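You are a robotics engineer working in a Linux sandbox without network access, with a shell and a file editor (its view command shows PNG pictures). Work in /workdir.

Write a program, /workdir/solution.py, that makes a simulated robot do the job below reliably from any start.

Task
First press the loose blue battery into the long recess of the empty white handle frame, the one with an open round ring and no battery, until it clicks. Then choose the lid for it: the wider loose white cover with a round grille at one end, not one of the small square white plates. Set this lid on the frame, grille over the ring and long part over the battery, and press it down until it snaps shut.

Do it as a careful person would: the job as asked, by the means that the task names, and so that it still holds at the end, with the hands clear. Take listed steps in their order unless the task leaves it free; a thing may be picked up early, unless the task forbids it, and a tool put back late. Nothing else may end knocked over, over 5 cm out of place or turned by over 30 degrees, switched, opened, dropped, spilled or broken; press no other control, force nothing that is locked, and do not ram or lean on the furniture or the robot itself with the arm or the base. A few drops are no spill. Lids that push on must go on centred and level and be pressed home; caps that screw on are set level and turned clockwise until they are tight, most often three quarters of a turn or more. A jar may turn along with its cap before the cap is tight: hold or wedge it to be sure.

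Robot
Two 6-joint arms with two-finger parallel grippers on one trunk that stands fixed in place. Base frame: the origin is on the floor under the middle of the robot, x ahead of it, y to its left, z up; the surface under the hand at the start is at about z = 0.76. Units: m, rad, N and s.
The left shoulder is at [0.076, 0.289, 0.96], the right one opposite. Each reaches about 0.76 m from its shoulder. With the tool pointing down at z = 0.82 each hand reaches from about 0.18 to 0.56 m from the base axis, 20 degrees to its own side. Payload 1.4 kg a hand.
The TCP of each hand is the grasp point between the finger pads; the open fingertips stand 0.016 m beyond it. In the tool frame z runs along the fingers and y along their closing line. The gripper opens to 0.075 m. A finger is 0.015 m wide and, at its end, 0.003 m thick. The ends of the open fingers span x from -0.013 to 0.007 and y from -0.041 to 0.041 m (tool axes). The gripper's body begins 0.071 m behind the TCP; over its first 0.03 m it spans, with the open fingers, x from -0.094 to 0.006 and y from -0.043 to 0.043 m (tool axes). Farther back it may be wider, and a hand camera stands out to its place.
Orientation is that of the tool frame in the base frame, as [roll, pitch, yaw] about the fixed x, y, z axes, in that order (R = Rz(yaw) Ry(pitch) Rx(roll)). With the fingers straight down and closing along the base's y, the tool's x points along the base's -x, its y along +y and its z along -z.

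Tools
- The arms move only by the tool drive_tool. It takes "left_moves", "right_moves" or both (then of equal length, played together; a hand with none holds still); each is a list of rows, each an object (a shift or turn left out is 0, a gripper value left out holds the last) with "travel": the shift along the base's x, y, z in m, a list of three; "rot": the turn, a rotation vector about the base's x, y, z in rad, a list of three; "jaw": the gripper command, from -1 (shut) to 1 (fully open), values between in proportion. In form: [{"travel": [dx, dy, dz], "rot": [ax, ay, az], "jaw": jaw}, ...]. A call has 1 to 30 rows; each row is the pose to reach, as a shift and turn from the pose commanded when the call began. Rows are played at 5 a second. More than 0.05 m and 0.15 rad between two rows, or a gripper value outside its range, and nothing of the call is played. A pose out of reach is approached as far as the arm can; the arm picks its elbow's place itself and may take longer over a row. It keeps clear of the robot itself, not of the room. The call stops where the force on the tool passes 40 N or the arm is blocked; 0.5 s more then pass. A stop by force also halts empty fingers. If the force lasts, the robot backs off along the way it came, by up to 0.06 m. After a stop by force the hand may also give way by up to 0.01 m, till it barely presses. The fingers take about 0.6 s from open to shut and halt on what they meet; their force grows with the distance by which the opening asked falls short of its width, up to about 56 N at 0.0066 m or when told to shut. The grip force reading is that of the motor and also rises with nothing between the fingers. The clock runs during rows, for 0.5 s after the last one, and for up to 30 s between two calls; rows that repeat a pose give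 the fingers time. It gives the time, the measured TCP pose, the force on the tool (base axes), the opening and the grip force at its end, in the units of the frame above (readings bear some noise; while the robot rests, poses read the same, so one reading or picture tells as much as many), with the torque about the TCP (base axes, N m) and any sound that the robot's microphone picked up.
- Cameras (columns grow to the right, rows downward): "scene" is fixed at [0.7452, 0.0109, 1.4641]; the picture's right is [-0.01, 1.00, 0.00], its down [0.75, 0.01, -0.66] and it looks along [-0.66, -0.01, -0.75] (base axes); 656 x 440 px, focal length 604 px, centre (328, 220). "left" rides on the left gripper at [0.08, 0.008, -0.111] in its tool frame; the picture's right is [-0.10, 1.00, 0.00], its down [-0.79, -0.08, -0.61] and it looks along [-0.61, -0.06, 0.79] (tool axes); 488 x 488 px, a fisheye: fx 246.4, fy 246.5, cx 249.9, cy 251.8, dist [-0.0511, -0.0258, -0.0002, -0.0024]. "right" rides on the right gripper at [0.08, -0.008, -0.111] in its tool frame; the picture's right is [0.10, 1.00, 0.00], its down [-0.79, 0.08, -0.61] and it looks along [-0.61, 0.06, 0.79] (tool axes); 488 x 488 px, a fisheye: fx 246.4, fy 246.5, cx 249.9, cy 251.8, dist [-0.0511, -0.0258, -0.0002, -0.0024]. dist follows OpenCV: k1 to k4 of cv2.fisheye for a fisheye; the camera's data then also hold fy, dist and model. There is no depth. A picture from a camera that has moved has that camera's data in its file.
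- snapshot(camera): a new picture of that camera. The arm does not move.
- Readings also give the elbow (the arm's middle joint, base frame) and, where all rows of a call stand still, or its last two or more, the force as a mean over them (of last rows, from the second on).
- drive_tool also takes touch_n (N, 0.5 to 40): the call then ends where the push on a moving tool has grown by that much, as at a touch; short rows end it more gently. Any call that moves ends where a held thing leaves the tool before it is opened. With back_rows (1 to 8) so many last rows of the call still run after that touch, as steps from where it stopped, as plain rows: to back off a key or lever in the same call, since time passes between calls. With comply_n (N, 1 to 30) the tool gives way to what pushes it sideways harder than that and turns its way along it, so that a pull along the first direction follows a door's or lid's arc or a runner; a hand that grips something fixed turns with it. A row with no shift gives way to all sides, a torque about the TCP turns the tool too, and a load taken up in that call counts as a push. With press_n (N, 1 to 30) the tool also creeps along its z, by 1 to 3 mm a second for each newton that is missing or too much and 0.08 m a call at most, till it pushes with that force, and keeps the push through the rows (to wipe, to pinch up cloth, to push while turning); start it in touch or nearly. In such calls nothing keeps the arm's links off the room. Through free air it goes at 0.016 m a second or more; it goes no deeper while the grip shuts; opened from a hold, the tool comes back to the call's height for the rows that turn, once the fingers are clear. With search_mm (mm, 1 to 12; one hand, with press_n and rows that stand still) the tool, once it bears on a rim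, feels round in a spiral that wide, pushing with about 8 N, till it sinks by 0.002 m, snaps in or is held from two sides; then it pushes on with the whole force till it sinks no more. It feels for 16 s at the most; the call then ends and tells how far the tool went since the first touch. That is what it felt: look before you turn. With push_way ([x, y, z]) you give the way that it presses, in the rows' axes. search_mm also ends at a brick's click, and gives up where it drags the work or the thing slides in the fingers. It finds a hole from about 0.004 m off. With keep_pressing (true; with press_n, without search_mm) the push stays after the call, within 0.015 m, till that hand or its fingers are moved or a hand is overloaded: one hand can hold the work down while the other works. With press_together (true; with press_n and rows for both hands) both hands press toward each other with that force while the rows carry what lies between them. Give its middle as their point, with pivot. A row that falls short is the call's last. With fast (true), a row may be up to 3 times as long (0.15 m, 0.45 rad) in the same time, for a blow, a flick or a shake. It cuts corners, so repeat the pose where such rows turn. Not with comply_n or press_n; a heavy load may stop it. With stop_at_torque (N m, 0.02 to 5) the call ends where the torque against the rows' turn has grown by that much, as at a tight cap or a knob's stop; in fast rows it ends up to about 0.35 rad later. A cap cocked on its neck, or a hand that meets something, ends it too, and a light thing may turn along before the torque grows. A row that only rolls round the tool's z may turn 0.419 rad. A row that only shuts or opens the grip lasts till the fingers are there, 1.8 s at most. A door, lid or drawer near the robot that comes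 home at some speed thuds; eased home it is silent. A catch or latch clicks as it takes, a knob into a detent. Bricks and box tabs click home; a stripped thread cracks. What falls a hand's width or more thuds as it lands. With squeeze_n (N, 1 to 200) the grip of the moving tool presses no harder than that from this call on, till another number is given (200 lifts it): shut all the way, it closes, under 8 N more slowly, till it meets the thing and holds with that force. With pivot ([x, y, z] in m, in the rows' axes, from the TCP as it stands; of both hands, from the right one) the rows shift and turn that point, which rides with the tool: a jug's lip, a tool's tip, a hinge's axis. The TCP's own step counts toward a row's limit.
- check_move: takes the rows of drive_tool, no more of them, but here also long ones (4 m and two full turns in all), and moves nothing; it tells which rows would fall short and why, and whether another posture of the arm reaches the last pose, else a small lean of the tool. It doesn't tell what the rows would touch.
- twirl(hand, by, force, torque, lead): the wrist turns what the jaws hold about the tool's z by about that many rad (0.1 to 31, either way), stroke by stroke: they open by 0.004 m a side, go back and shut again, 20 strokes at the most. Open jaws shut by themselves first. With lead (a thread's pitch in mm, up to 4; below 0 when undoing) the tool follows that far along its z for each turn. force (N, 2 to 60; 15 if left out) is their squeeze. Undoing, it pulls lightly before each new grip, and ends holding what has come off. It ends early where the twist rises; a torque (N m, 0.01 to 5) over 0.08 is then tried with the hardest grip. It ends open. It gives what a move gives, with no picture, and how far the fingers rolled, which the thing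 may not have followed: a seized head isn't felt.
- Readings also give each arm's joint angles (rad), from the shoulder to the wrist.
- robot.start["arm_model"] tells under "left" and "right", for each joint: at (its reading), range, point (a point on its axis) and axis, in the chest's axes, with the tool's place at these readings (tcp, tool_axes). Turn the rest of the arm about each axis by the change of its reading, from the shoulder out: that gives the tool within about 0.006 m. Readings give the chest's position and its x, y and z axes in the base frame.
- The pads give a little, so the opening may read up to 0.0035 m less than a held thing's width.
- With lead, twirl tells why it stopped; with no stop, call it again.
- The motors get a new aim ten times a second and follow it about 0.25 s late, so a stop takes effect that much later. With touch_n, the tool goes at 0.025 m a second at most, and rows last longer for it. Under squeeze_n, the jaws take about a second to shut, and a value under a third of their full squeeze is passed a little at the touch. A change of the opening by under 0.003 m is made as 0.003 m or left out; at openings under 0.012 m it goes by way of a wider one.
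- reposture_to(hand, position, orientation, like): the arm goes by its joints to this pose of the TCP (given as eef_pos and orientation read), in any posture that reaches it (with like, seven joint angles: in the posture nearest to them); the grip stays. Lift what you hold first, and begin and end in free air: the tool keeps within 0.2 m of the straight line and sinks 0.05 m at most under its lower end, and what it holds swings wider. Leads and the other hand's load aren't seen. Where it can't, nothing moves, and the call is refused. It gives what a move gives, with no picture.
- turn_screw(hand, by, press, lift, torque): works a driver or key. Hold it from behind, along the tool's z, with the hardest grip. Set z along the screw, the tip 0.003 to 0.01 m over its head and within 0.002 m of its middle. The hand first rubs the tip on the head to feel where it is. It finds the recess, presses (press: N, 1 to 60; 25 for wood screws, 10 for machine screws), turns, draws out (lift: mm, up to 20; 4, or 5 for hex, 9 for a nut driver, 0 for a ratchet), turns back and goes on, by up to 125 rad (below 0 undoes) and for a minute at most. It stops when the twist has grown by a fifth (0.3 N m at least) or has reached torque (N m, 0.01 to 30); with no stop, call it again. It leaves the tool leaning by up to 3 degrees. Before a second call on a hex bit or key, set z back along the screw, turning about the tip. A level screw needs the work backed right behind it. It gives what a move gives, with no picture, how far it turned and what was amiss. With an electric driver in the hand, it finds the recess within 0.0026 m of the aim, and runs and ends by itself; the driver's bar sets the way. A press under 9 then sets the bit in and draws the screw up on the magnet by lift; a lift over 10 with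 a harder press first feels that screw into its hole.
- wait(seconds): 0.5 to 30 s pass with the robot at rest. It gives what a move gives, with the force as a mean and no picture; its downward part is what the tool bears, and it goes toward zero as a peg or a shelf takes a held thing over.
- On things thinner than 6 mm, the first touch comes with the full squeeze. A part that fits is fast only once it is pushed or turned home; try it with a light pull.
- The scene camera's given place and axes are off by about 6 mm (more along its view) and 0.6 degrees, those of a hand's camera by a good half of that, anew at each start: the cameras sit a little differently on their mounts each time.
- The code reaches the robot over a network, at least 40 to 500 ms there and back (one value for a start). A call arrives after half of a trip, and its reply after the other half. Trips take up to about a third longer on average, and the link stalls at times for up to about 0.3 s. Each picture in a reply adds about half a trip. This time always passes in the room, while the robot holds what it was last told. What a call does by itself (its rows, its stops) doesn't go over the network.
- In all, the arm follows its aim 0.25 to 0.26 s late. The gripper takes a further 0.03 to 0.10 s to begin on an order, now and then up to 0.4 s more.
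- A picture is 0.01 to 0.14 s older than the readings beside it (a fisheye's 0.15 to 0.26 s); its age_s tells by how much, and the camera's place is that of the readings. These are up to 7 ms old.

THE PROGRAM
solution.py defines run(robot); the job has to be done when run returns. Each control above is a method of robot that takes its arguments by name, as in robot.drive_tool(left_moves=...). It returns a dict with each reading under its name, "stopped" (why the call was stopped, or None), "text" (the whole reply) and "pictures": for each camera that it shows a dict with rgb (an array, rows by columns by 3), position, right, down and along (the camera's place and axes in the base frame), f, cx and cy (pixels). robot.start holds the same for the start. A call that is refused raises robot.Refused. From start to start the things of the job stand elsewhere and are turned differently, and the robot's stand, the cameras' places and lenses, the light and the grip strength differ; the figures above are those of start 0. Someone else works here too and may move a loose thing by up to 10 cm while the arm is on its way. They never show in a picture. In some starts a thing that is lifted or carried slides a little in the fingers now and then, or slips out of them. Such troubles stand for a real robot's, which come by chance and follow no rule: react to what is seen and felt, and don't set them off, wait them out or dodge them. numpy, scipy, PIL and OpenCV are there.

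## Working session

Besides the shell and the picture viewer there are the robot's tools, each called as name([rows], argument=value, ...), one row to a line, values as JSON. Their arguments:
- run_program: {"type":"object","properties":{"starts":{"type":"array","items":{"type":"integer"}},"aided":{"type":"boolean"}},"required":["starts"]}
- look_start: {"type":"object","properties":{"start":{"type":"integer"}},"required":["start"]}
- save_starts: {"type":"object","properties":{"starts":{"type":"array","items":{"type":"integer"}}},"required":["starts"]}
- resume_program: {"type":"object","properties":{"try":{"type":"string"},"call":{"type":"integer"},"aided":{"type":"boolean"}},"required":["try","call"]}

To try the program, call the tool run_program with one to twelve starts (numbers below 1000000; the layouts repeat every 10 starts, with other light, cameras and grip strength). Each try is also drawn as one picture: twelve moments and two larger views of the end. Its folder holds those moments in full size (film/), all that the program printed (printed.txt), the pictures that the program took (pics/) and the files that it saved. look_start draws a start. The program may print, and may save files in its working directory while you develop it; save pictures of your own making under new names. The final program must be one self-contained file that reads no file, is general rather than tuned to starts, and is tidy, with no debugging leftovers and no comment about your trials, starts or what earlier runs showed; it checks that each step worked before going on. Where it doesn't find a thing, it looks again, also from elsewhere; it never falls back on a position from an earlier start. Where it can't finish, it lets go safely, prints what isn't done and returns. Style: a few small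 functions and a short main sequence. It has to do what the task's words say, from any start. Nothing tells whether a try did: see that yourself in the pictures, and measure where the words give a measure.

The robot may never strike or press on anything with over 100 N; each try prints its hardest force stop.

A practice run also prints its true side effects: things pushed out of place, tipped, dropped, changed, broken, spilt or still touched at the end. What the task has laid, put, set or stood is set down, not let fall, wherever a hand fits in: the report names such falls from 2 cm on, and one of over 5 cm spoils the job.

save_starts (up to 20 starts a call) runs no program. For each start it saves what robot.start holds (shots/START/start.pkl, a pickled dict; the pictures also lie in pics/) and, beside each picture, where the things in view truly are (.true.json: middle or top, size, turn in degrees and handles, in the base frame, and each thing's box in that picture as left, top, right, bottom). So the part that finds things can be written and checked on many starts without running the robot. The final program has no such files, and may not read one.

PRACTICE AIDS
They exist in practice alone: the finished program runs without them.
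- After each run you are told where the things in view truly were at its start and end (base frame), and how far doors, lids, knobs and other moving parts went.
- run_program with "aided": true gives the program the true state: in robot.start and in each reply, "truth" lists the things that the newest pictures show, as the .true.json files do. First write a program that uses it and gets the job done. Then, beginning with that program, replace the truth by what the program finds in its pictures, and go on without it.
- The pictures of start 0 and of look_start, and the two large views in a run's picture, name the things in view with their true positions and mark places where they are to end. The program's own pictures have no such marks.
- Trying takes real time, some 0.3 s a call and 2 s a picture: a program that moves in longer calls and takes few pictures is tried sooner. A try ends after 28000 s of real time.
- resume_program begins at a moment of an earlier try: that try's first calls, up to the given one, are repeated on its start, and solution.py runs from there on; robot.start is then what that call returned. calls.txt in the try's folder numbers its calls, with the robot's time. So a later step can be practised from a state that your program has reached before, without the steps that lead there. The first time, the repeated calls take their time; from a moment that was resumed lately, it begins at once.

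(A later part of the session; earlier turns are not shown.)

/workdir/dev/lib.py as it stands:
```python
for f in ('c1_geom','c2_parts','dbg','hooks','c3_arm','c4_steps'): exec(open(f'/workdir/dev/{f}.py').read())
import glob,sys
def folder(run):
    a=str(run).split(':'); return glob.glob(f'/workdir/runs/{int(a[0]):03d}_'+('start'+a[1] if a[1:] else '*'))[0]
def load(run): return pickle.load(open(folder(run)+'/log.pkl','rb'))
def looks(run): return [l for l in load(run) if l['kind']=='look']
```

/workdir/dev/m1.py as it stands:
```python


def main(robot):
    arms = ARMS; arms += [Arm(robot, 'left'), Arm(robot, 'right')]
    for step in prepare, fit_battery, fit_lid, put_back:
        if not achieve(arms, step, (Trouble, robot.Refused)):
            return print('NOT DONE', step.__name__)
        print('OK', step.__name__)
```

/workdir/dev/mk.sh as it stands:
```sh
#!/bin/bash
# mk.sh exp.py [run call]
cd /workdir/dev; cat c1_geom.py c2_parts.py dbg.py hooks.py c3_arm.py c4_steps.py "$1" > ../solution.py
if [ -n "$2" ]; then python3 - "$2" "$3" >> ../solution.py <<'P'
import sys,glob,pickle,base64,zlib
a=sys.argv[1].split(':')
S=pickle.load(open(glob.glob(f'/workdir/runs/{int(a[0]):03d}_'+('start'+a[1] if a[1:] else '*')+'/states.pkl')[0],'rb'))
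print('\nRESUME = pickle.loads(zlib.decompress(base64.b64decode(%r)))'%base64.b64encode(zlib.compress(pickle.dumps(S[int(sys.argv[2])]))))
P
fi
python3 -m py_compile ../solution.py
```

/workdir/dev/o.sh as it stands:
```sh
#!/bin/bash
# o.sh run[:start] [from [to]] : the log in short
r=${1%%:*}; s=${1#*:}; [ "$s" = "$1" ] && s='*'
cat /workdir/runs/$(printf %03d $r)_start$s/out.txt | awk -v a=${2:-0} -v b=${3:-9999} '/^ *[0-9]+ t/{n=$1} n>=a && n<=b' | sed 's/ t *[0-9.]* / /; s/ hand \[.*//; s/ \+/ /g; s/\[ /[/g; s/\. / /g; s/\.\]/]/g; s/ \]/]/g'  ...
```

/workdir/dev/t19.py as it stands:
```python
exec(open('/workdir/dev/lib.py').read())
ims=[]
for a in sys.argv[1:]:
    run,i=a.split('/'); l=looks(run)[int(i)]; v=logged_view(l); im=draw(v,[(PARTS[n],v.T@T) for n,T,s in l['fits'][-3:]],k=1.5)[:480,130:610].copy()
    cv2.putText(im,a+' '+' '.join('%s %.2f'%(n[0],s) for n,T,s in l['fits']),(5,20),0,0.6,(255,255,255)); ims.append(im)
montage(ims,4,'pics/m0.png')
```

resume_program(try="055_start16", call=70, aided=true)

```text
start 16: the program ran to its end; ended at 190 s after 39 calls; force stops 0; side effects: none; picture: runs/058_start16/film.png
truly, at the start (base frame, m): handle frame middle [0.339, -0.023, 0.771], turned -20.0 degrees; battery cell middle [0.385, 0.12, 0.769], turned 90.0 degrees; rear shell middle [0.437, -0.25, 0.779], turned 90.0 degrees; screw tray middle [0.669, -0.021, 0.773], turned 94.0 degrees
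truly, at the end (base frame, m): handle frame middle [0.352, 0.0, 0.771], turned 90.0 degrees; rear shell middle [0.35, 0.0, 0.784], turned 90.0 degrees; screw tray middle [0.669, -0.021, 0.773], turned 94.0 degrees; screw tray middle [0.688, 0.065, 0.773], turned 96.0 degrees; driver bit middle [0.673, 0.265, 0.778], turned to 0.0 degrees (shut 0.0, open 360.0); fan rotor middle [0.638, -0.472, 0.793], turned to 0.0 degrees (shut 0.0, open 360.0); motor housing middle [0.638, -0.472, 0.773], turned -135.0 degrees
truly, parts that move: vane wheel turns from 0 (shut) to 360 (open) degrees: 0 at the start, 0 to 0 on the way, 0 at the end; fan rotor turns from 0 (shut) to 360 (open) degrees: 0 at the start, 0 to 0 on the way, 0 at the end; driver bit turns from 0 (shut) to 360 (open) degrees: 0 at the start, 0 to 0 on the way, 0 at the end; fan rotor turns from 0 (shut) to 360 (open) degrees: 0 at the start, 0 to 0 on the way, 0 at the end; fan rotor turns from 0 (shut) to 360 (open) degrees: 0 at the start, 0 to 0 on the way, 0 at the end
SNAPPED True
```

```bash
cd /workdir; dev/o.sh 58
```

```text
 71 r p[264 9 834] off[0 -1 -4] F[2 4 -1] w58.9 F[291 3] 178 r[-35.6 2.6 67] y1 t16 z22 
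 see frame l0.96 f0.85 #0 fix [0.1 -0.0 -0.9 mm | -0.2 -0.8 -0.0 deg] moved [-0.7 1.1] -0.2
 rel [9.1 1.0 40.4 mm | -1.0 16.7 0.2 deg]
 73 r p[264 11 828] off[0 -1 2] F[-1 -3 1] w58.9 F[291 3] 178 r[-34.5 0.6 62] y0 t17 z15 
 see frame l0.93 f0.83 #1 fix [0.1 -0.0 -3.0 mm | -0.3 -0.6 -0.0 deg] moved [0.2 0.8] -0.3
 rel [10.0 0.2 36.5 mm | -0.4 17.3 0.1 deg]
 75 r p[263 11 819] off[1 2 4] F[0 0 2] w58.9 F[291 3] 178 r[-33.5 0.6 51] y0 t17 z3 
 see frame l0.89 f0.91 #2 fix [0.1 0.0 -0.4 mm | 0.0 -0.3 0.0 deg] moved [-1.1 -0.4] -0.1
 rel [9.9 0.1 25.4 mm | 1.0 17.5 -0.4 deg]
 77 r p[262 10 813] off[-1 -2 -5] F[2 2 -1] w58.9 F[291 3] 178 r[-32.5 1.7 44] y1 t18 z-4 
 78 r p[272 8 812] off[-1 -1 1] F[-2 -3 1] w58.9 F[291 3] 178 r[-39.5 1.4 43] y1 t18 z-5 
 79 r p[278 8 812] off[-4 0 1] F[-3 -4 0] w58.9 F[293 1] 179 r[-43.5 0.1 43] y0 t18 z-5 
 80 r p[281 8 810] off[-2 -0 2] F[-3 -3 1] w58.9 F[292 1] 179 r[-47.5 0.1 36] y0 t11 z-4 
 81 r p[285 8 809] off[-2 -0 4] F[-3 -3 1] w58.9 F[292 1] 179 r[-49.5 0 30] y0 t6 z-3 
 82 r p[289 7 808] off[-2 -0 5] F[-4 -4 2] w58.9 F[293 1] 179 r[-50.5 1 24] y0 t1 z-1 
 83 r p[289 8 809] off[-2 -0 6] F[0 -0 -0] w75.0 F[293 1] 179 r[-50.5 1 24] y0 t0 z-1 
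 84 r p[288 4 852] off[-3 -1 -7] F[-0 0 -2] w75.0 F[293 1] 179 r[-50.5 1 24] y0 t0 z-1 
 85 r p[269 -359 950] off[-1 1 -0] F[-3 1 -2] w75.0 F[293 1] 179 r[-50.5 1 24] y0 t0 z-1 
 plan left cost -22 [-110.3 -0.0 19.4 mm | 12.6 -0.0 179.6 deg]
 87 r p[269 -359 950] off[-1 1 -0] F[-3 1 -2] w75.0 F[293 1] 179 r[-50.5 1 24] y0 t0 z-1 
 88 l p[270 360 949] off[-0 0 -1] F[2 0 -1] w59.5 F[293 1] 179 r[-50.5 1 24] y0 t0 z-1 
 89 l p[393 9 848] off[-0 -0 3] F[-4 4 1] w59.5 F[293 1] 179 r[-50.5 1 24] y0 t0 z-1
 see covered frame c0.94 #3 fix [-0.6 -0.0 1.6 mm | -0.0 1.3 0.0 deg] moved [9.6 -11.5] 2.3
 91 l p[401 2 808] off[-3 0 4] F[-5 2 0] w59.5 F[293 1] 179 r[-50.5 1 24] y0 t0 z-1
 see covered frame c1.00 #4 fix [0.0 -0.2 -0.7 mm | -0.4 -0.0 -0.0 deg] moved [-0 0.3] 0.4
 93 l p[403 4 780] off[2 -2 7] F[0 0 2] w59.5 F[293 1] 179 r[-50.5 1 24] y0 t0 z-1
 see covered frame c0.93 #5 fix [0.0 -0.1 -0.6 mm | -0.3 -0.1 -0.0 deg] moved [-0.7 -0.6] -0.0
 95 l p[402 6 780] off[1 -0 6] F[-1 2 2] w33.5 F[292 1] 180 r[-49.5 0 24] y0 t1 z-1
 96 l p[407 9 808] off[-2 3 -9] F[3 -1 -2] w33.5 F[295 -2] -177 r[-51 -10 55] y0 t43 z14
 97 r p[344 -33 853] off[-0 -1 3] F[-2 -2 2] w75.0 F[295 -1] -177 r[-51 -9 55] y0 t43 z14
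 side c0.81 c0.64 c0.41 c0.35 #6 [3.8 -2.7 0.3 mm | 1.2 -0.6 2.2 deg]
 99 r p[339 5 817] off[-1 -3 4] F[-3 -3 3] w75.0 F[296 0] -177 r[-51 -9 54] y0 t43 z13
100 r p[340 7 816] off[0 -1 4] F[-2 -2 0] w24.8 ['heard: snap'] F[297 1] -177 r[-50.9 -8 54] y0 t44 z13
101 r p[340 6 816] off[0 -2 3] F[-1 -1 1] w74.4 F[298 2] -177 r[-50 -9.1 54] y0 t44 z13
102 r p[344 -29 847] off[1 1 -4] F[3 2 -1] w74.4 F[298 2] -177 r[-49.9 -8.1 54] y0 t44 z13
103 r p[269 -358 948] off[-1 2 -2] F[-2 1 -2] w74.4 F[298 2] -177 r[-49.9 -8.1 54] y0 t44 z13
104 l p[409 5 811] off[0 1 1] F[-4 5 -1] w33.5 F[300 0] 180 r[-49.5 -1 54] y0 t1 z30
105 l p[410 4 795] off[1 0 3] F[-3 2 -1] w33.5 F[300 0] 180 r[-50.5 0 38] y0 t1 z14
106 l p[409 4 780] off[3 -0 10] F[-3 4 3] w33.5 F[300 0] 180 r[-49.5 0 24] y0 t1 z-1
107 l p[409 11 781] off[3 7 10] F[2 0 4] w60.1 F[300 0] 180 r[-49.5 0 24] y0 t0 z-1
108 l p[402 12 822] off[-1 2 -8] F[8 -5 -2] w60.5 F[300 0] 180 r[-49.5 0 24] y0 t0 z-1
SNAPPED True
```

```bash
cd /workdir; bash dev/mk.sh m1.py
```

```text
(no output)
```

run_program(starts=[32,18,19,24,25,20], aided=true)

```text
start 32: the program ran to its end; ended at 233 s after 127 calls; force stops 0; side effects: none; picture: runs/059_start32/film.png
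truly, at the start (base frame, m): handle frame middle [0.217, -0.07, 0.771], turned 9.0 degrees; rear shell middle [0.387, -0.15, 0.779], turned 90.0 degrees; battery cell middle [0.335, 0.22, 0.769], turned 90.0 degrees; screw tray middle [0.619, 0.078, 0.773], turned 94.0 degrees; screw tray middle [0.638, 0.165, 0.773], turned 96.0 degrees; fan rotor middle [0.588, -0.372, 0.793], turned to 0.0 degrees (shut 0.0, open 360.0); motor housing middle [0.588, -0.372, 0.773], turned -135.0 degrees; driver bit middle [0.623, 0.365, 0.778], turned to 0.0 degrees (shut 0.0, open 360.0)
truly, at the end (base frame, m): handle frame middle [0.215, -0.071, 0.771], turned 11.0 degrees; rear shell middle [0.215, -0.07, 0.784], turned 11.0 degrees; fan rotor middle [0.588, -0.372, 0.793], turned to 0.0 degrees (shut 0.0, open 360.0); air speed tester middle [0.497, 0.558, 0.778], turned 90.0 degrees; motor housing middle [0.588, -0.372, 0.773], turned -135.0 degrees; driver bit middle [0.623, 0.365, 0.778], turned to 0.0 degrees (shut 0.0, open 360.0); cooling plate middle [0.669, -0.401, 0.762], turned 82.0 degrees
truly, parts that move: fan rotor turns from 0 (shut) to 360 (open) degrees: 0 at the start, 0 to 0 on the way, 0 at the end; driver bit turns from 0 (shut) to 360 (open) degrees: 0 at the start, 0 to 0 on the way, 0 at the end; vane wheel turns from 0 (shut) to 360 (open) degrees: 0 at the start, 0 to 0 on the way, 0 at the end; driver lever turns from 0 (shut) to 7 (open) degrees: -0 at the start, -0 to -0 on the way, -0 at the end; fan button slides from 0 (shut) to 1 (open) mm: -0 at the start, -0 to -0 on the way, -0 at the end; fan rotor turns from 0 (shut) to 360 (open) degrees: 0 at the start, 0 to 0 on the way, 0 at the end; fan rotor turns from 0 (shut) to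 360 (open) degrees: 0 at the start, 0 to 0 on the way, 0 at the end
OK prepare
OK fit_battery
OK fit_lid
OK put_back

start 18: the program ran to its end; ended at 574 s after 305 calls; force stops 0; side effects: none; picture: runs/059_start18/film.png
truly, at the start (base frame, m): handle frame middle [0.363, 0.073, 0.771], turned 64.0 degrees; battery cell middle [0.385, 0.22, 0.769], turned 90.0 degrees; rear shell middle [0.437, -0.15, 0.779], turned 90.0 degrees
truly, at the end (base frame, m): handle frame middle [0.354, -0.009, 0.771], turned 88.0 degrees; rear shell middle [0.342, -0.019, 0.788], turned 96.0 degrees; battery cell middle [0.389, -0.01, 0.771], turned 87.0 degrees; air speed tester middle [0.546, 0.558, 0.778], turned 90.0 degrees; screw tray middle [0.669, 0.079, 0.773], turned 94.0 degrees; cell charger plug middle [0.488, 0.71, 0.83], turned 90.0 degrees; driver bit middle [0.673, 0.365, 0.778], turned to 0.0 degrees (shut 0.0, open 360.0)
truly, parts that move: vane wheel turns from 0 (shut) to 360 (open) degrees: 0 at the start, 0 to 0 on the way, 0 at the end; fan rotor turns from 0 (shut) to 360 (open) degrees: 0 at the start, 0 to 0 on the way, 0 at the end; fan rotor turns from 0 (shut) to 360 (open) degrees: 0 at the start, 0 to 0 on the way, 0 at the end; fan rotor turns from 0 (shut) to 360 (open) degrees: 0 at the start, 0 to 0 on the way, 0 at the end; driver bit turns from 0 (shut) to 360 (open) degrees: 0 at the start, 0 to 0 on the way, 0 at the end; fan button slides from 0 (shut) to 1 (open) mm: -0 at the start, -0 to -0 on the way, -0 at the end
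OK prepare
OK fit_battery
Trouble: the lid isn't seen on the frame.
Trouble: the lid isn't seen on the frame.
Trouble: the lid didn't snap.
Trouble: the hand didn't get to the covered frame.
NOT DONE fit_lid

start 19: the program ran to its end; ended at 248 s after 130 calls; force stops 0; side effects: none; picture: runs/059_start19/film.png
truly, at the start (base frame, m): handle frame middle [0.328, -0.012, 0.771], turned 27.0 degrees; rear shell middle [0.387, -0.2, 0.779], turned 90.0 degrees; battery cell middle [0.335, 0.17, 0.769], turned 90.0 degrees; screw tray middle [0.619, 0.028, 0.773], turned 94.0 degrees; fan rotor middle [0.588, -0.422, 0.793], turned to 0.0 degrees (shut 0.0, open 360.0); screw tray middle [0.638, 0.115, 0.773], turned 96.0 degrees; motor housing middle [0.588, -0.422, 0.773], turned -135.0 degrees; vane wheel middle [0.438, 0.47, 0.783], turned to 0.0 degrees (shut 0.0, open 360.0); driver bit middle [0.623, 0.315, 0.778], turned to 0.0 degrees (shut 0.0, open 360.0); fan rotor middle [0.745, -0.123, 0.793], turned to 0.0 degrees (shut 0.0, open 360.0); motor housing middle [0.745, -0.123, 0.773], turned 142.0 degrees
truly, at the end (base frame, m): handle frame middle [0.34, -0.01, 0.771], turned 29.0 degrees; vane wheel middle [0.438, 0.47, 0.783], turned to 0.0 degrees (shut 0.0, open 360.0); air speed tester middle [0.497, 0.508, 0.778], turned 90.0 degrees; motor lead middle [0.555, -0.392, 0.775]; fan rotor middle [0.588, -0.422, 0.793], turned to 0.0 degrees (shut 0.0, open 360.0); motor housing middle [0.588, -0.422, 0.773], turned -135.0 degrees; rear shell middle [0.34, -0.009, 0.784], turned 29.0 degrees; driver bit middle [0.623, 0.315, 0.778], turned to 0.0 degrees (shut 0.0, open 360.0)
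truly, parts that move: fan rotor turns from 0 (shut) to 360 (open) degrees: 0 at the start, 0 to 0 on the way, 0 at the end; vane wheel turns from 0 (shut) to 360 (open) degrees: 0 at the start, 0 to 0 on the way, 0 at the end; driver bit turns from 0 (shut) to 360 (open) degrees: 0 at the start, 0 to 0 on the way, 0 at the end; fan rotor turns from 0 (shut) to 360 (open) degrees: 0 at the start, 0 to 0 on the way, 0 at the end; fan rotor turns from 0 (shut) to 360 (open) degrees: 0 at the start, 0 to 0 on the way, 0 at the end; fan button slides from 0 (shut) to 1 (open) mm: -0 at the start, -0 to -0 on the way, -0 at the end
OK prepare
OK fit_battery
OK fit_lid
OK put_back

start 24: the program ran to its end; ended at 223 s after 135 calls; force stops 0; side effects: none; picture: runs/059_start24/film.png
truly, at the start (base frame, m): handle frame middle [0.255, 0.049, 0.771], turned 83.0 degrees; rear shell middle [0.387, -0.2, 0.779], turned 90.0 degrees; battery cell middle [0.335, 0.17, 0.769], turned 90.0 degrees; screw tray middle [0.619, 0.028, 0.773], turned 94.0 degrees; screw tray middle [0.638, 0.115, 0.773], turned 96.0 degrees; vane wheel middle [0.438, 0.47, 0.783], turned to 0.0 degrees (shut 0.0, open 360.0); fan rotor middle [0.588, -0.422, 0.793], turned to 0.0 degrees (shut 0.0, open 360.0)
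truly, at the end (base frame, m): handle frame middle [0.253, 0.052, 0.771], turned 82.0 degrees; motor plug middle [0.535, -0.379, 0.763], turned -130.0 degrees; motor lead middle [0.555, -0.392, 0.775]; air speed tester middle [0.497, 0.508, 0.778], turned 90.0 degrees; rear shell middle [0.252, 0.052, 0.784], turned 82.0 degrees; fan rotor middle [0.588, -0.422, 0.793], turned to 0.0 degrees (shut 0.0, open 360.0); motor housing middle [0.588, -0.422, 0.773], turned -135.0 degrees; driver bit middle [0.623, 0.315, 0.778], turned to 0.0 degrees (shut 0.0, open 360.0); cooling plate middle [0.669, -0.451, 0.762], turned 82.0 degrees
truly, parts that move: vane wheel turns from 0 (shut) to 360 (open) degrees: 0 at the start, 0 to 0 on the way, 0 at the end; fan rotor turns from 0 (shut) to 360 (open) degrees: 0 at the start, 0 to 0 on the way, 0 at the end; driver bit turns from 0 (shut) to 360 (open) degrees: 0 at the start, 0 to 0 on the way, 0 at the end; fan button slides from 0 (shut) to 1 (open) mm: -0 at the start, -0 to -0 on the way, -0 at the end; fan rotor turns from 0 (shut) to 360 (open) degrees: 0 at the start, 0 to 0 on the way, 0 at the end; fan rotor turns from 0 (shut) to 360 (open) degrees: 0 at the start, 0 to 0 on the way, 0 at the end
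OK prepare
OK fit_battery
OK fit_lid
OK put_back

start 25: the program ran to its end; ended at 243 s after 136 calls; force stops 0; side effects: none; picture: runs/059_start25/film.png
truly, at the start (base frame, m): handle frame middle [0.333, 0.045, 0.771], turned -13.0 degrees; rear shell middle [0.387, -0.15, 0.779], turned 90.0 degrees; battery cell middle [0.335, 0.22, 0.769], turned 90.0 degrees; screw tray middle [0.619, 0.078, 0.773], turned 94.0 degrees; screw tray middle [0.638, 0.165, 0.773], turned 96.0 degrees; fan rotor middle [0.588, -0.372, 0.793], turned to 0.0 degrees (shut 0.0, open 360.0); driver bit middle [0.623, 0.365, 0.778], turned to 0.0 degrees (shut 0.0, open 360.0); motor housing middle [0.588, -0.372, 0.773], turned -135.0 degrees; vane wheel middle [0.438, 0.52, 0.783], turned to 0.0 degrees (shut 0.0, open 360.0)
truly, at the end (base frame, m): handle frame middle [0.33, 0.047, 0.771], turned -10.0 degrees; motor lead middle [0.555, -0.342, 0.775]; rear shell middle [0.331, 0.048, 0.784], turned -10.0 degrees; air speed tester middle [0.497, 0.558, 0.778], turned 90.0 degrees; fan rotor middle [0.588, -0.372, 0.793], turned to 0.0 degrees (shut 0.0, open 360.0); motor housing middle [0.588, -0.372, 0.773], turned -135.0 degrees; driver bit middle [0.623, 0.365, 0.778], turned to 0.0 degrees (shut 0.0, open 360.0); screw tray middle [0.638, 0.165, 0.773], turned 96.0 degrees; cooling plate middle [0.669, -0.401, 0.762], turned 82.0 degrees
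truly, parts that move: fan rotor turns from 0 (shut) to 360 (open) degrees: 0 at the start, 0 to 0 on the way, 0 at the end; driver bit turns from 0 (shut) to 360 (open) degrees: 0 at the start, 0 to 0 on the way, 0 at the end; vane wheel turns from 0 (shut) to 360 (open) degrees: 0 at the start, 0 to 0 on the way, 0 at the end; fan rotor turns from 0 (shut) to 360 (open) degrees: 0 at the start, 0 to 0 on the way, 0 at the end; fan rotor turns from 0 (shut) to 360 (open) degrees: 0 at the start, 0 to 0 on the way, 0 at the end; fan button slides from 0 (shut) to 1 (open) mm: -0 at the start, -0 to -0 on the way, -0 at the end
OK prepare
OK fit_battery
OK fit_lid
OK put_back

start 20: the program ran to its end; ended at 264 s after 144 calls; force stops 0; side effects: none; picture: runs/059_start20/film.png
truly, at the start (base frame, m): handle frame middle [0.338, -0.043, 0.771], turned -103.0 degrees; rear shell middle [0.387, -0.2, 0.779], turned 90.0 degrees; battery cell middle [0.335, 0.17, 0.769], turned 90.0 degrees; screw tray middle [0.619, 0.028, 0.773], turned 94.0 degrees; screw tray middle [0.638, 0.115, 0.773], turned 96.0 degrees; vane wheel middle [0.438, 0.47, 0.783], turned to 0.0 degrees (shut 0.0, open 360.0); fan rotor middle [0.588, -0.422, 0.793], turned to 0.0 degrees (shut 0.0, open 360.0); motor housing middle [0.588, -0.422, 0.773], turned -135.0 degrees
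truly, at the end (base frame, m): handle frame middle [0.342, -0.048, 0.771], turned -101.0 degrees; motor plug middle [0.535, -0.379, 0.763], turned -130.0 degrees; motor lead middle [0.555, -0.392, 0.775]; air speed tester middle [0.497, 0.508, 0.778], turned 90.0 degrees; fan button middle [0.352, -0.067, 0.769], slid to -0.0 (shut 0.0, open 0.001); rear shell middle [0.343, -0.048, 0.784], turned -101.0 degrees; fan rotor middle [0.588, -0.422, 0.793], turned to 0.0 degrees (shut 0.0, open 360.0); motor housing middle [0.588, -0.422, 0.773], turned -135.0 degrees; driver bit middle [0.623, 0.315, 0.778], turned to 0.0 degrees (shut 0.0, open 360.0); cooling plate lead middle [0.637, -0.43, 0.764]; cooling plate middle [0.669, -0.451, 0.762], turned 82.0 degrees
truly, parts that move: vane wheel turns from 0 (shut) to 360 (open) degrees: 0 at the start, 0 to 0 on the way, 0 at the end; fan rotor turns from 0 (shut) to 360 (open) degrees: 0 at the start, 0 to 0 on the way, 0 at the end; driver bit turns from 0 (shut) to 360 (open) degrees: 0 at the start, 0 to 0 on the way, 0 at the end; fan rotor turns from 0 (shut) to 360 (open) degrees: 0 at the start, 0 to 0 on the way, 0 at the end; fan rotor turns from 0 (shut) to 360 (open) degrees: 0 at the start, 0 to 0 on the way, 0 at the end; driver lever turns from 0 (shut) to 7 (open) degrees: -0 at the start, -0 to -0 on the way, -0 at the end; fan button slides from 0 (shut) to 1 (open) mm: -0 at the start, -0 to -0 on the way, -0 at the end
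OK prepare
OK fit_battery
OK fit_lid
OK put_back
```

```bash
cd /workdir; dev/o.sh 59:18 62 150
```

```text
 64 r p[269 -362 951] off[-1 -2 1] F[0 -0 -0] w75.0 F[312 12] 180 
 65 r p[382 -164 875] off[-0 -1 2] F[-3 -2 -1] w75.0 F[312 12] 180 
 see lid l0.92 #18 fix [-0.8 -0.1 1.6 mm | -0.3 4.3 0.1 deg] moved [2.9 -0.9] -3.4
 67 r p[384 -164 835] off[-2 -0 3] F[-4 -1 1] w75.0 F[312 12] 180 
 see lid l0.98 #19 fix [-0.1 -0.1 0.7 mm | -0.2 0.3 0.0 deg] moved [-0.7 1.2] -0.4
 69 r p[382 -163 808] off[2 -1 5] F[-0 0 2] w75.0 F[312 12] 180 
 see lid l0.98 #20 fix [0.1 -0.1 -0.8 mm | -0.2 -0.3 0.0 deg] moved [-1.1 2.4] 0.1
 71 r p[383 -163 808] off[2 -0 5] F[-0 -1 2] w55.2 F[312 12] 180 
 72 r p[381 -164 843] off[-3 -2 -6] F[0 -1 -2] w54.8 F[312 12] 180 
 73 r p[280 16 843] off[1 -1 1] F[1 2 1] w59.0 F[312 12] 180 r[-20.5 -28 74] y3 t16 z28 
 see frame l0.89 f0.93 #21 fix [0.2 -0.1 1.9 mm | -0.4 -1.1 -0.0 deg] moved [14.1 -7.8] -4.1
 rel [24.2 -27.1 46.6 mm | -0.5 16.9 3.4 deg]
 75 r p[293 -12 835] off[-3 1 -4] F[1 3 -1] w59.0 F[312 12] 180 r[-31.5 2 69] y0 t17 z22 
 see frame l0.82 f0.89 #22 fix [0.1 0.0 -1.6 mm | 0.1 -0.7 0.0 deg] moved [1.6 0.3] -0.5
 rel [11.4 -0.6 40.3 mm | 5.6 21.0 -3.9 deg]
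 77 r p[297 -17 832] off[-1 0 -2] F[1 4 -0] w59.0 F[312 12] 180 r[-35.5 2 64] y4 t15 z19 
 see frame l0.83 f0.90 #23 fix [0.1 -0.1 -5.2 mm | -0.4 -0.4 -0.0 deg] moved [-0.6 1.4] -0.5
 rel [10.0 0.3 39.7 mm | -3.8 15.5 2.6 deg]
 79 r p[295 -14 824] off[1 1 3] F[-0 -2 2] w59.0 F[312 15] 180 r[-34.5 6 51] y1 t16 z6 
 see frame l0.91 f0.89 #24 fix [0.1 -0.0 9.8 mm | -0.3 -0.9 -0.0 deg] moved [-6.7 0.1] 1.0
 rel [3.6 -0.6 17.3 mm | -0.6 16.2 -0.4 deg]
 81 r p[288 -13 816] off[0 0 -4] F[1 3 -2] w59.0 F[312 12] 180 r[-26.5 2 54] y1 t18 z6 
 82 r p[297 -16 816] off[-2 -0 2] F[-1 -2 1] w59.0 F[312 10] -179 r[-34.5 2.7 54] y1 t18 z6 
 83 r p[304 -15 816] off[-2 0 2] F[-2 -3 0] w59.0 F[312 8] -178 r[-41.5 0.7 53] y-1 t18 z5 
 84 r p[309 -16 813] off[-1 -0 3] F[-2 -3 0] w59.0 F[312 8] -178 r[-46.4 1.8 45] y0 t12 z5 
 85 r p[312 -16 811] off[-1 0 3] F[-3 -4 0] w59.0 F[312 8] -178 r[-49.4 1.9 36] y0 t6 z4 
 86 r p[317 -15 811] off[-0 1 5] F[1 0 1] w59.0 F[312 8] -178 r[-52.5 1 30] y-1 t1 z5 
 87 r p[317 -15 810] off[-0 1 5] F[-2 -1 1] w75.0 F[312 8] -178 r[-52.5 1 29] y-1 t2 z3 
 88 r p[316 -18 854] off[-2 -0 -6] F[0 1 -3] w75.0 F[312 8] -178 r[-52.5 1 29] y-1 t2 z3 
 89 r p[269 -359 947] off[-1 1 -3] F[0 0 -1] w75.0 F[312 8] -178 r[-52.5 1 29] y-1 t2 z3 
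 plan left cost -19 [-110.3 -0.0 19.4 mm | 12.6 -0.0 179.6 deg]
 91 r p[269 -359 947] off[-1 1 -3] F[0 -0 -2] w75.0 F[312 8] -178 r[-52.5 1 29] y-1 t2 z3 
 92 l p[268 360 950] off[-2 -0 0] F[0 1 -1] w60.5 F[312 8] -178 r[-52.5 1 29] y-1 t2 z3 
 93 l p[418 -12 849] off[-1 1 5] F[-9 8 -1] w60.5 F[312 8] -178 r[-52.5 1 29] y-1 t2 z3
 see covered frame c0.95 #25 fix [0.5 0.7 4.6 mm | 1.8 -1.1 0.0 deg] moved [2 16] 5.0
 95 l p[421 12 807] off[-3 -2 -4] F[3 -3 0] w60.5 F[312 8] -178 r[-52.5 1 29] y-1 t2 z3
 see covered frame c0.85 #26 fix [0.1 0.4 0.4 mm | 1.0 -0.3 0.0 deg] moved [1.8 0.8] 0.2
 97 l p[422 14 778] off[1 -2 5] F[-3 2 0] w60.5 F[312 8] -178 r[-52.5 1 29] y-1 t2 z3
 see covered frame c0.92 #27 fix [-0.0 -0.2 -0.7 mm | -0.5 0.0 0.0 deg] moved [-0.4 0.3] -0.1
 99 l p[422 14 777] off[1 -2 4] F[-0 1 1] w33.2 F[312 9] -179 r[-52.5 1 29] y1 t2 z3
100 l p[406 5 808] off[-2 2 -10] F[4 -2 -3] w33.2 F[294 -9] 180 r[-52.5 -14 57] y0 t42 z15
101 r p[345 -35 855] off[1 -1 6] F[4 0 -0] w75.0 F[294 -9] 180 r[-52.5 -14 57] y0 t42 z16
 side c0.45 c0.13 c0.19 c0.19 #28 [1.6 -0.2 -16.9 mm | -1.7 -2.3 1.1 deg]
Trouble: the lid isn't seen on the frame.
103 r p[344 -35 854] off[-0 -2 5] F[1 -0 0] w75.0 F[294 -9] 180 r[-52.5 -14 57] y0 t42 z16
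104 r p[342 -73 882] off[-3 -1 -6] F[-1 0 -2] w75.0 F[294 -9] 180 r[-52.5 -15 57] y0 t42 z16
105 r p[269 -358 951] off[-1 2 1] F[-4 1 -1] w75.0 F[294 -9] 180 r[-52.5 -15 57] y0 t42 z16
106 l p[401 7 817] off[-5 3 -11] F[1 -0 -4] w33.2 F[289 -7] -179 r[-53.7 -14 67] y0 t41 z27
107 l p[407 118 809] off[-0 -3 2] F[-4 2 0] w33.0 F[297 67] 177 r[-48.9 -48.9 45] y6 t17 z-3
108 l p[409 118 800] off[1 -2 10] F[0 0 3] w32.8 F[298 68] -179 r[-52.3 -45 39] y1 t15 z-7
109 l p[414 116 780] off[9 -6 12] F[1 0 3] w32.6 F[298 66] -179 r[-57.3 -45.9 31] y0 t7 z-2
110 l p[411 118 774] off[6 -4 6] F[0 0 2] w59.6 F[298 62] -179 r[-60.4 -48.9 20] y-1 t8 z-15
111 l p[401 119 818] off[-3 2 -6] F[1 -0 -2] w59.6 F[298 62] -179 r[-60.4 -48.9 20] y-1 t8 z-15 
112 l p[401 119 818] off[-3 2 -5] F[0 1 -1] w59.6 F[298 62] -179 r[-60.4 -48.9 20] y-1 t8 z-15 
113 l p[392 119 864] off[-2 1 -4] F[0 1 -2] w59.6 F[298 62] -179 r[-60.4 -48.9 20] y-1 t8 z-15 
114 l p[272 361 950] off[2 1 0] F[1 -0 -0] w59.6 F[298 62] -179 r[-60.4 -48.9 20] y-1 t8 z-15 
 find frame [(0.43, 0.57), (0.78, 0.82), (0.43, 0.4)] [0.286 0.051]
 find lid [(0.91, 0.89), (0.91, 0.88), (0.2, 0.44)] [0.295 0.101]
 plan left cost -25 [-0.0 -0.0 35.0 mm | 0.0 0.0 90.0 deg]
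118 l p[272 361 950] off[2 1 0] F[2 0 1] w74.6 F[298 62] -179 r[-60.4 -48.9 20] y-1 t8 z-15 
119 l p[299 104 874] off[-0 2 1] F[-4 3 -1] w74.6 F[298 62] -179 r[-60.4 -48.9 20] y-1 t8 z-15 
 see lid l0.89 #29 fix [-0.2 -0.6 -6.0 mm | -2.0 1.1 0.2 deg] moved [5.8 15.4] 0.0
121 l p[303 117 834] off[0 -2 3] F[-0 0 1] w74.6 F[298 62] -179 r[-60.4 -48.9 20] y-1 t8 z-15 
 see lid l0.88 #30 fix [-0.2 -0.3 1.4 mm | -1.1 1.1 0.1 deg] moved [1 -0.7] -0.2
123 l p[304 117 807] off[0 -1 4] F[-1 -0 2] w74.6 F[298 62] -179 r[-60.4 -48.9 20] y-1 t8 z-15 
 see lid l0.78 #31 fix [-0.1 -0.4 0.6 mm | -1.2 0.3 0.1 deg] moved [-0.4 -1.6] 0.0
125 l p[304 116 805] off[0 -2 2] F[-1 -0 3] w54.8 F[298 62] -179 r[-60.4 -49.9 20] y-1 t8 z-15 
126 l p[304 116 840] off[-2 2 -5] F[0 -0 -2] w54.3 F[298 62] -179 r[-60.4 -49.9 55] y-1 t8 z19 
127 l p[264 30 840] off[-1 -2 2] F[2 -3 -0] w58.5 F[298 62] -179 r[-23.9 35.5 75] y1 t15 z29 
 see frame l0.84 f0.91 #32 fix [0.4 0.3 0.1 mm | 2.2 -2.5 0.0 deg] moved [10.6 17.9] -0.7
 rel [20.6 41.0 48.8 mm | 2.3 15.9 2.1 deg]
129 l p[276 73 834] off[-2 -1 -4] F[1 -3 -1] w59.0 F[298 62] -179 r[-33.6 -3.3 68] y-1 t17 z21 
 see frame l0.83 f0.96 #33 fix [0.1 -0.1 -1.9 mm | -0.8 -0.4 -0.0 deg] moved [0.8 0.2] 0.2
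 rel [10.7 0.5 41.4 mm | -0.8 17.4 -0.3 deg]
131 l p[277 73 828] off[0 -3 2] F[-0 -0 1] w59.0 F[298 62] -179 r[-33.6 -4.3 60] y-1 t17 z13 
 see frame l0.90 f0.85 #34 fix [0.1 0.1 -1.5 mm | 0.4 -0.5 0.0 deg] moved [-0.1 -0.4] 0.3
 rel [10.0 -0.8 34.9 mm | -0.1 17.4 -0.1 deg]
133 l p[276 73 820] off[0 -2 3] F[0 1 2] w59.0 F[298 63] 180 r[-32.5 -4 51] y0 t17 z4 
 see frame l0.89 f0.93 #35 fix [0.1 0.1 -1.1 mm | 0.6 -0.8 0.0 deg] moved [-1.5 -1.6] -0.3
 rel [9.9 -1.7 26.8 mm | -0.4 17.1 0.6 deg]
135 l p[275 72 813] off[1 -2 3] F[-0 1 2] w59.0 F[298 63] 180 r[-31.5 -3 43] y0 t18 z-5 
136 l p[284 73 812] off[-3 2 1] F[-2 2 0] w59.0 F[298 63] 180 r[-39.5 -3 43] y0 t18 z-6 
137 l p[290 73 813] off[-3 0 1] F[-2 3 1] w59.0 F[300 65] 179 r[-43.5 -0.9 43] y1 t18 z-5 
138 l p[293 73 810] off[-3 0 2] F[-3 2 2] w59.0 F[300 65] 179 r[-46.5 -1.9 35] y0 t12 z-6 
139 l p[298 73 811] off[-3 -0 6] F[-4 2 3] w59.0 F[301 65] 179 r[-48.5 -0.9 30] y0 t6 z-3 
140 l p[301 72 813] off[-3 -1 9] F[-5 2 5] w59.0 F[302 65] 179 r[-50.5 -1 28] y0 t2 z1 
141 l p[302 74 811] off[-2 1 8] F[-3 2 4] w74.8 F[303 66] 178 r[-49.4 -1.9 27] y2 t3 z-1 
142 l p[302 76 858] off[-1 3 -4] F[-1 1 -2] w74.8 F[303 66] 178 r[-49.5 -0.9 27] y2 t3 z-2 
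143 l p[270 360 947] off[-0 -0 -3] F[1 -1 -1] w74.8 F[303 66] 178 r[-49.5 -0.9 27] y2 t3 z-2 
 plan left cost -22 [-112.0 -0.0 19.5 mm | 0.0 0.0 180.0 deg]
145 r p[271 -359 952] off[1 1 2] F[-1 1 -0] w75.0 F[303 66] 178 r[-49.5 -0.9 27] y2 t3 z-2 
146 l p[270 360 947] off[0 -0 -3] F[-0 -0 -2] w59.8 F[303 66] 178 r[-49.5 -0.9 27] y2 t3 z-2 
147 l p[407 69 847] off[-1 1 3] F[-4 4 -1] w59.8 F[303 66] 178 r[-49.5 -0.9 27] y2 t3 z-2
 see covered frame c0.97 #36 fix [0.1 0.1 9.9 mm | 0.3 -0.2 0.0 deg] moved [2.6 1.9] -1.5
149 l p[410 68 807] off[2 -1 5] F[-1 0 1] w59.8 F[303 66] 178 r[-49.5 -0.9 27] y2 t3 z-2
 see covered frame c0.98 #37 fix [0.1 -0.1 -0.1 mm | -0.2 -0.1 -0.0 deg] moved [1.4 -0.4] -0.1
```

```bash
cd /workdir; dev/o.sh 59:18 151 310 | grep -v "see lid\|rel \[" | cut -c1-120 | awk 'NR<30 || /Trouble|side|find|plan|see cov/' ; grep -h "side c" runs/059*/out.txt; python3 dev/t19.py 59:18/24 59:18/28 59:18/39 59:18/54
```

```text
151 l p[412 67 780] off[2 -1 6] F[-0 0 2] w59.8 F[303 66] 178 r[-49.5 -0.9 27] y2 t3 z-2
 see covered frame c0.96 #38 fix [0.1 -0.1 -0.5 mm | -0.3 -0.3 -0.0 deg] moved [1.9 0] 0.4
153 l p[412 67 779] off[2 -2 5] F[-0 1 2] w33.2 F[303 66] 179 r[-49.5 0 28] y0 t3 z-1
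154 l p[408 5 814] off[-0 1 -6] F[6 -2 -1] w33.0 F[304 24] -158 r[-29.8 43 46] y-25 t44 z2
155 r p[345 -35 858] off[-1 -1 5] F[-2 -1 2] w75.0 F[304 24] -158 r[-29.8 43 47] y-25 t44 z2 
 side c0.09 c0.11 c0.08 c0.20 #39 [-0.3 -0.9 -1.8 mm | -3.2 -0.8 -0.3 deg]
Trouble: the lid isn't seen on the frame.
157 r p[345 -35 858] off[-1 -1 4] F[-1 -2 1] w75.0 F[304 24] -158 r[-29.8 43 47] y-25 t44 z3 
158 r p[343 -70 888] off[-2 1 -4] F[0 1 -2] w75.0 F[305 23] -157 r[-29.1 42.6 47] y-26 t44 z3
159 r p[268 -359 948] off[-2 1 -2] F[-5 1 -2] w75.0 F[305 23] -157 r[-28.1 42.2 47] y-26 t45 z3
160 l p[406 6 824] off[-2 1 -9] F[-1 -0 -3] w33.0 F[305 21] -156 r[-26.4 39.2 58] y-26 t44 z15
161 l p[410 119 811] off[2 -1 2] F[-2 0 1] w33.0 F[302 124] 156 r[-48.5 -14 42] y24 t5 z10
162 l p[411 118 799] off[3 -1 8] F[-3 2 4] w33.0 F[302 125] 156 r[-50.3 -12.6 31] y24 t4 z0
163 l p[412 118 787] off[6 -3 17] F[0 0 6] w33.0 F[302 124] 156 r[-51.7 -14.3 30] y24 t5 z-2
164 l p[411 122 784] off[5 1 14] F[0 2 5] w59.8 F[302 125] 156 r[-51.7 -14.3 29] y25 t5 z2
165 l p[408 123 828] off[-3 1 -6] F[-1 1 -1] w59.8 F[302 124] 156 r[-50.8 -13.9 29] y25 t4 z2
166 l p[409 123 828] off[-2 1 -6] F[-1 1 -0] w59.8 F[302 124] 156 r[-50.8 -13.9 29] y25 t4 z2
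167 l p[407 124 870] off[-3 2 -8] F[1 0 -2] w59.8 F[302 124] 156 r[-50.8 -13.9 29] y25 t4 z2 
168 l p[274 363 949] off[4 3 -1] F[2 -0 1] w59.8 F[302 124] 156 r[-50.8 -13.9 29] y25 t4 z2 
 find covered frame [(0.57, 0.93), (0.25, 0.86), (0.45, 0.8)] [0.284 0.103]
 plan right cost 1 [0.0 -0.0 48.5 mm | 0.0 0.0 150.0 deg]
172 r p[269 -359 949] off[-1 1 -1] F[-1 1 -0] w75.0 F[302 124] 156 r[-50.8 -13.9 29] y25 t4 z2 
173 r p[283 101 878] off[-1 -2 5] F[-6 -11 -2] w75.0 F[302 124] 156 r[-50.8 -13.9 29] y25 t4 z2 
 see covered frame c0.65 #40 fix [-0.7 -0.7 1.3 mm | -1.7 1.8 0.0 deg] moved [19.1 -4.2] -4.6
175 r p[301 98 837] off[-2 0 5] F[-4 -6 -0] w75.0 F[302 124] 156 r[-50.8 -13.9 29] y25 t4 z2 
 see covered frame c0.61 #41 fix [-0.1 -0.5 -1.4 mm | -1.1 0.2 0.0 deg] moved [4.6 -0.8] -0.3
177 r p[308 98 809] off[-2 2 6] F[-2 -3 0] w75.0 F[302 124] 156 r[-50.8 -13.9 29] y25 t4 z2 
 see covered frame c0.63 #42 fix [0.2 -0.3 -1.5 mm | -0.6 -0.5 -0.0 deg] moved [0.8 -1.7] 0.1
179 r p[309 98 810] off[-2 2 5] F[-3 -3 0] w59.0 F[302 124] 156 r[-51.3 -15.2 29] y24 t3 z2 
 find frame [(0.92, 0.81), (0.43, 0.41), (0.44, 0.5)] [0.29 0.112]
 find lid [(0.93, 0.89), (0.65, 0.25), (0.23, 0.4)] [0.376 -0.163]
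 plan left cost -25 [-75.0 -0.0 20.0 mm | 0.0 0.0 180.0 deg]
 find frame [(0.44, 0.39), (0.92, 0.8), (0.44, 0.51)] [0.295 0.001]
 plan right cost -15 [-0.0 3.4 34.5 mm | -12.6 -12.6 -89.4 deg]
 plan left cost -19 [-108.6 -0.0 19.0 mm | 25.1 -0.0 178.2 deg]
 see covered frame c0.00 #53 fix [1.1 2.0 0.9 mm | 4.6 -2.4 0.1 deg] moved [2.1 22.6] 1.8
 see covered frame c0.90 #54 fix [0.2 0.1 0.7 mm | 0.2 -0.4 0.0 deg] moved [1.5 3.1] 0.2
 see covered frame c0.92 #55 fix [0.0 -0.0 0.2 mm | -0.0 -0.1 -0.0 deg] moved [1.2 2.2] 0.1
 side c0.54 c0.79 c0.75 c0.48 #56 [4.9 16.7 -15.6 mm | -2.6 -3.3 0.7 deg]
Trouble: the lid didn't snap.
 see covered frame #60 fix [0.3 1.8 6.5 mm | 4.1 -0.8 0.0 deg] 
 find covered frame [(0.17, -0.27), (0.86, 0.89), (0.19, 0.06)] [0.299 -0.03]
 plan right cost -15 [-0.0 0.0 48.5 mm | 0.0 0.0 -60.0 deg]
 see covered frame c0.81 #61 fix [0.0 1.2 2.2 mm | 2.8 -0.0 0.0 deg] moved [1.1 -5.2] 0.2
 see covered frame c0.78 #62 fix [0.0 0.3 -3.6 mm | 0.7 -0.1 0.0 deg] moved [1.5 4.1] -0.2
 see covered frame c0.77 #63 fix [0.2 -0.3 -0.9 mm | -0.7 -0.5 -0.0 deg] moved [-0.5 4.6] -0.2
 see covered frame c0.81 #64 fix [-0.2 0.2 3.1 mm | 0.4 0.5 -0.0 deg] moved [-4.5 -8.9] 1.1
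 see covered frame c0.82 #65 fix [-0.0 0.3 -2.5 mm | 0.8 0.0 -0.0 deg] moved [2 2.9] 0.1
 see covered frame c0.73 #66 fix [0.2 -0.5 -1.3 mm | -1.2 -0.4 -0.0 deg] moved [-0.3 4.8] 0.0
 see covered frame c0.78 #67 fix [-0.2 0.2 3.4 mm | 0.6 0.5 -0.0 deg] moved [-4.2 -9.1] 0.7
 see covered frame c0.79 #68 fix [-0.1 0.1 -2.4 mm | 0.3 0.2 -0.0 deg] moved [1.9 2.9] 0.2
 see covered frame c0.76 #69 fix [0.4 -0.7 -1.0 mm | -1.6 -0.8 -0.0 deg] moved [-0.5 4.9] -0.2
 see covered frame c0.74 #70 fix [-0.1 0.3 3.2 mm | 0.7 0.2 -0.0 deg] moved [-3.7 -8.8] 1.0
 see covered frame c0.75 #71 fix [-0.3 0.3 -2.7 mm | 0.6 0.8 -0.0 deg] moved [1.9 3.7] 0.4
 see covered frame c0.72 #72 fix [0.3 -0.4 -0.8 mm | -0.9 -0.6 -0.0 deg] moved [-0.6 4.6] -0.1
Trouble: the hand didn't get to the covered frame.
     side c0.45 c0.13 c0.19 c0.19 #28 [   1.6   -0.2  -16.9 mm |  -1.7  -2.3   1.1 deg]
     side c0.09 c0.11 c0.08 c0.20 #39 [  -0.3   -0.9   -1.8 mm |  -3.2  -0.8  -0.3 deg]
     side c0.54 c0.79 c0.75 c0.48 #56 [   4.9   16.7  -15.6 mm |  -2.6  -3.3   0.7 deg]
     side c0.58 c0.80 c0.54 c0.43 #28 [   2.0    5.8   -4.8 mm |  -1.2   1.3  -2.6 deg]
     side c0.59 c0.78 c0.68 c0.54 #29 [   3.6   -5.4    2.3 mm |  -1.2  -0.7  -1.0 deg]
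     side c0.59 c0.82 c0.66 c0.38 #30 [   2.3   -2.0   -9.1 mm |  -2.6   0.2  -4.0 deg]
     side c0.86 c0.73 c0.45 c0.44 #29 [  -1.3    2.8    1.4 mm |   1.5  -0.7   4.7 deg]
     side c0.64 c0.84 c0.63 c0.51 #26 [   7.2   10.4   -3.2 mm |  -3.4   2.6  -2.7 deg]
```

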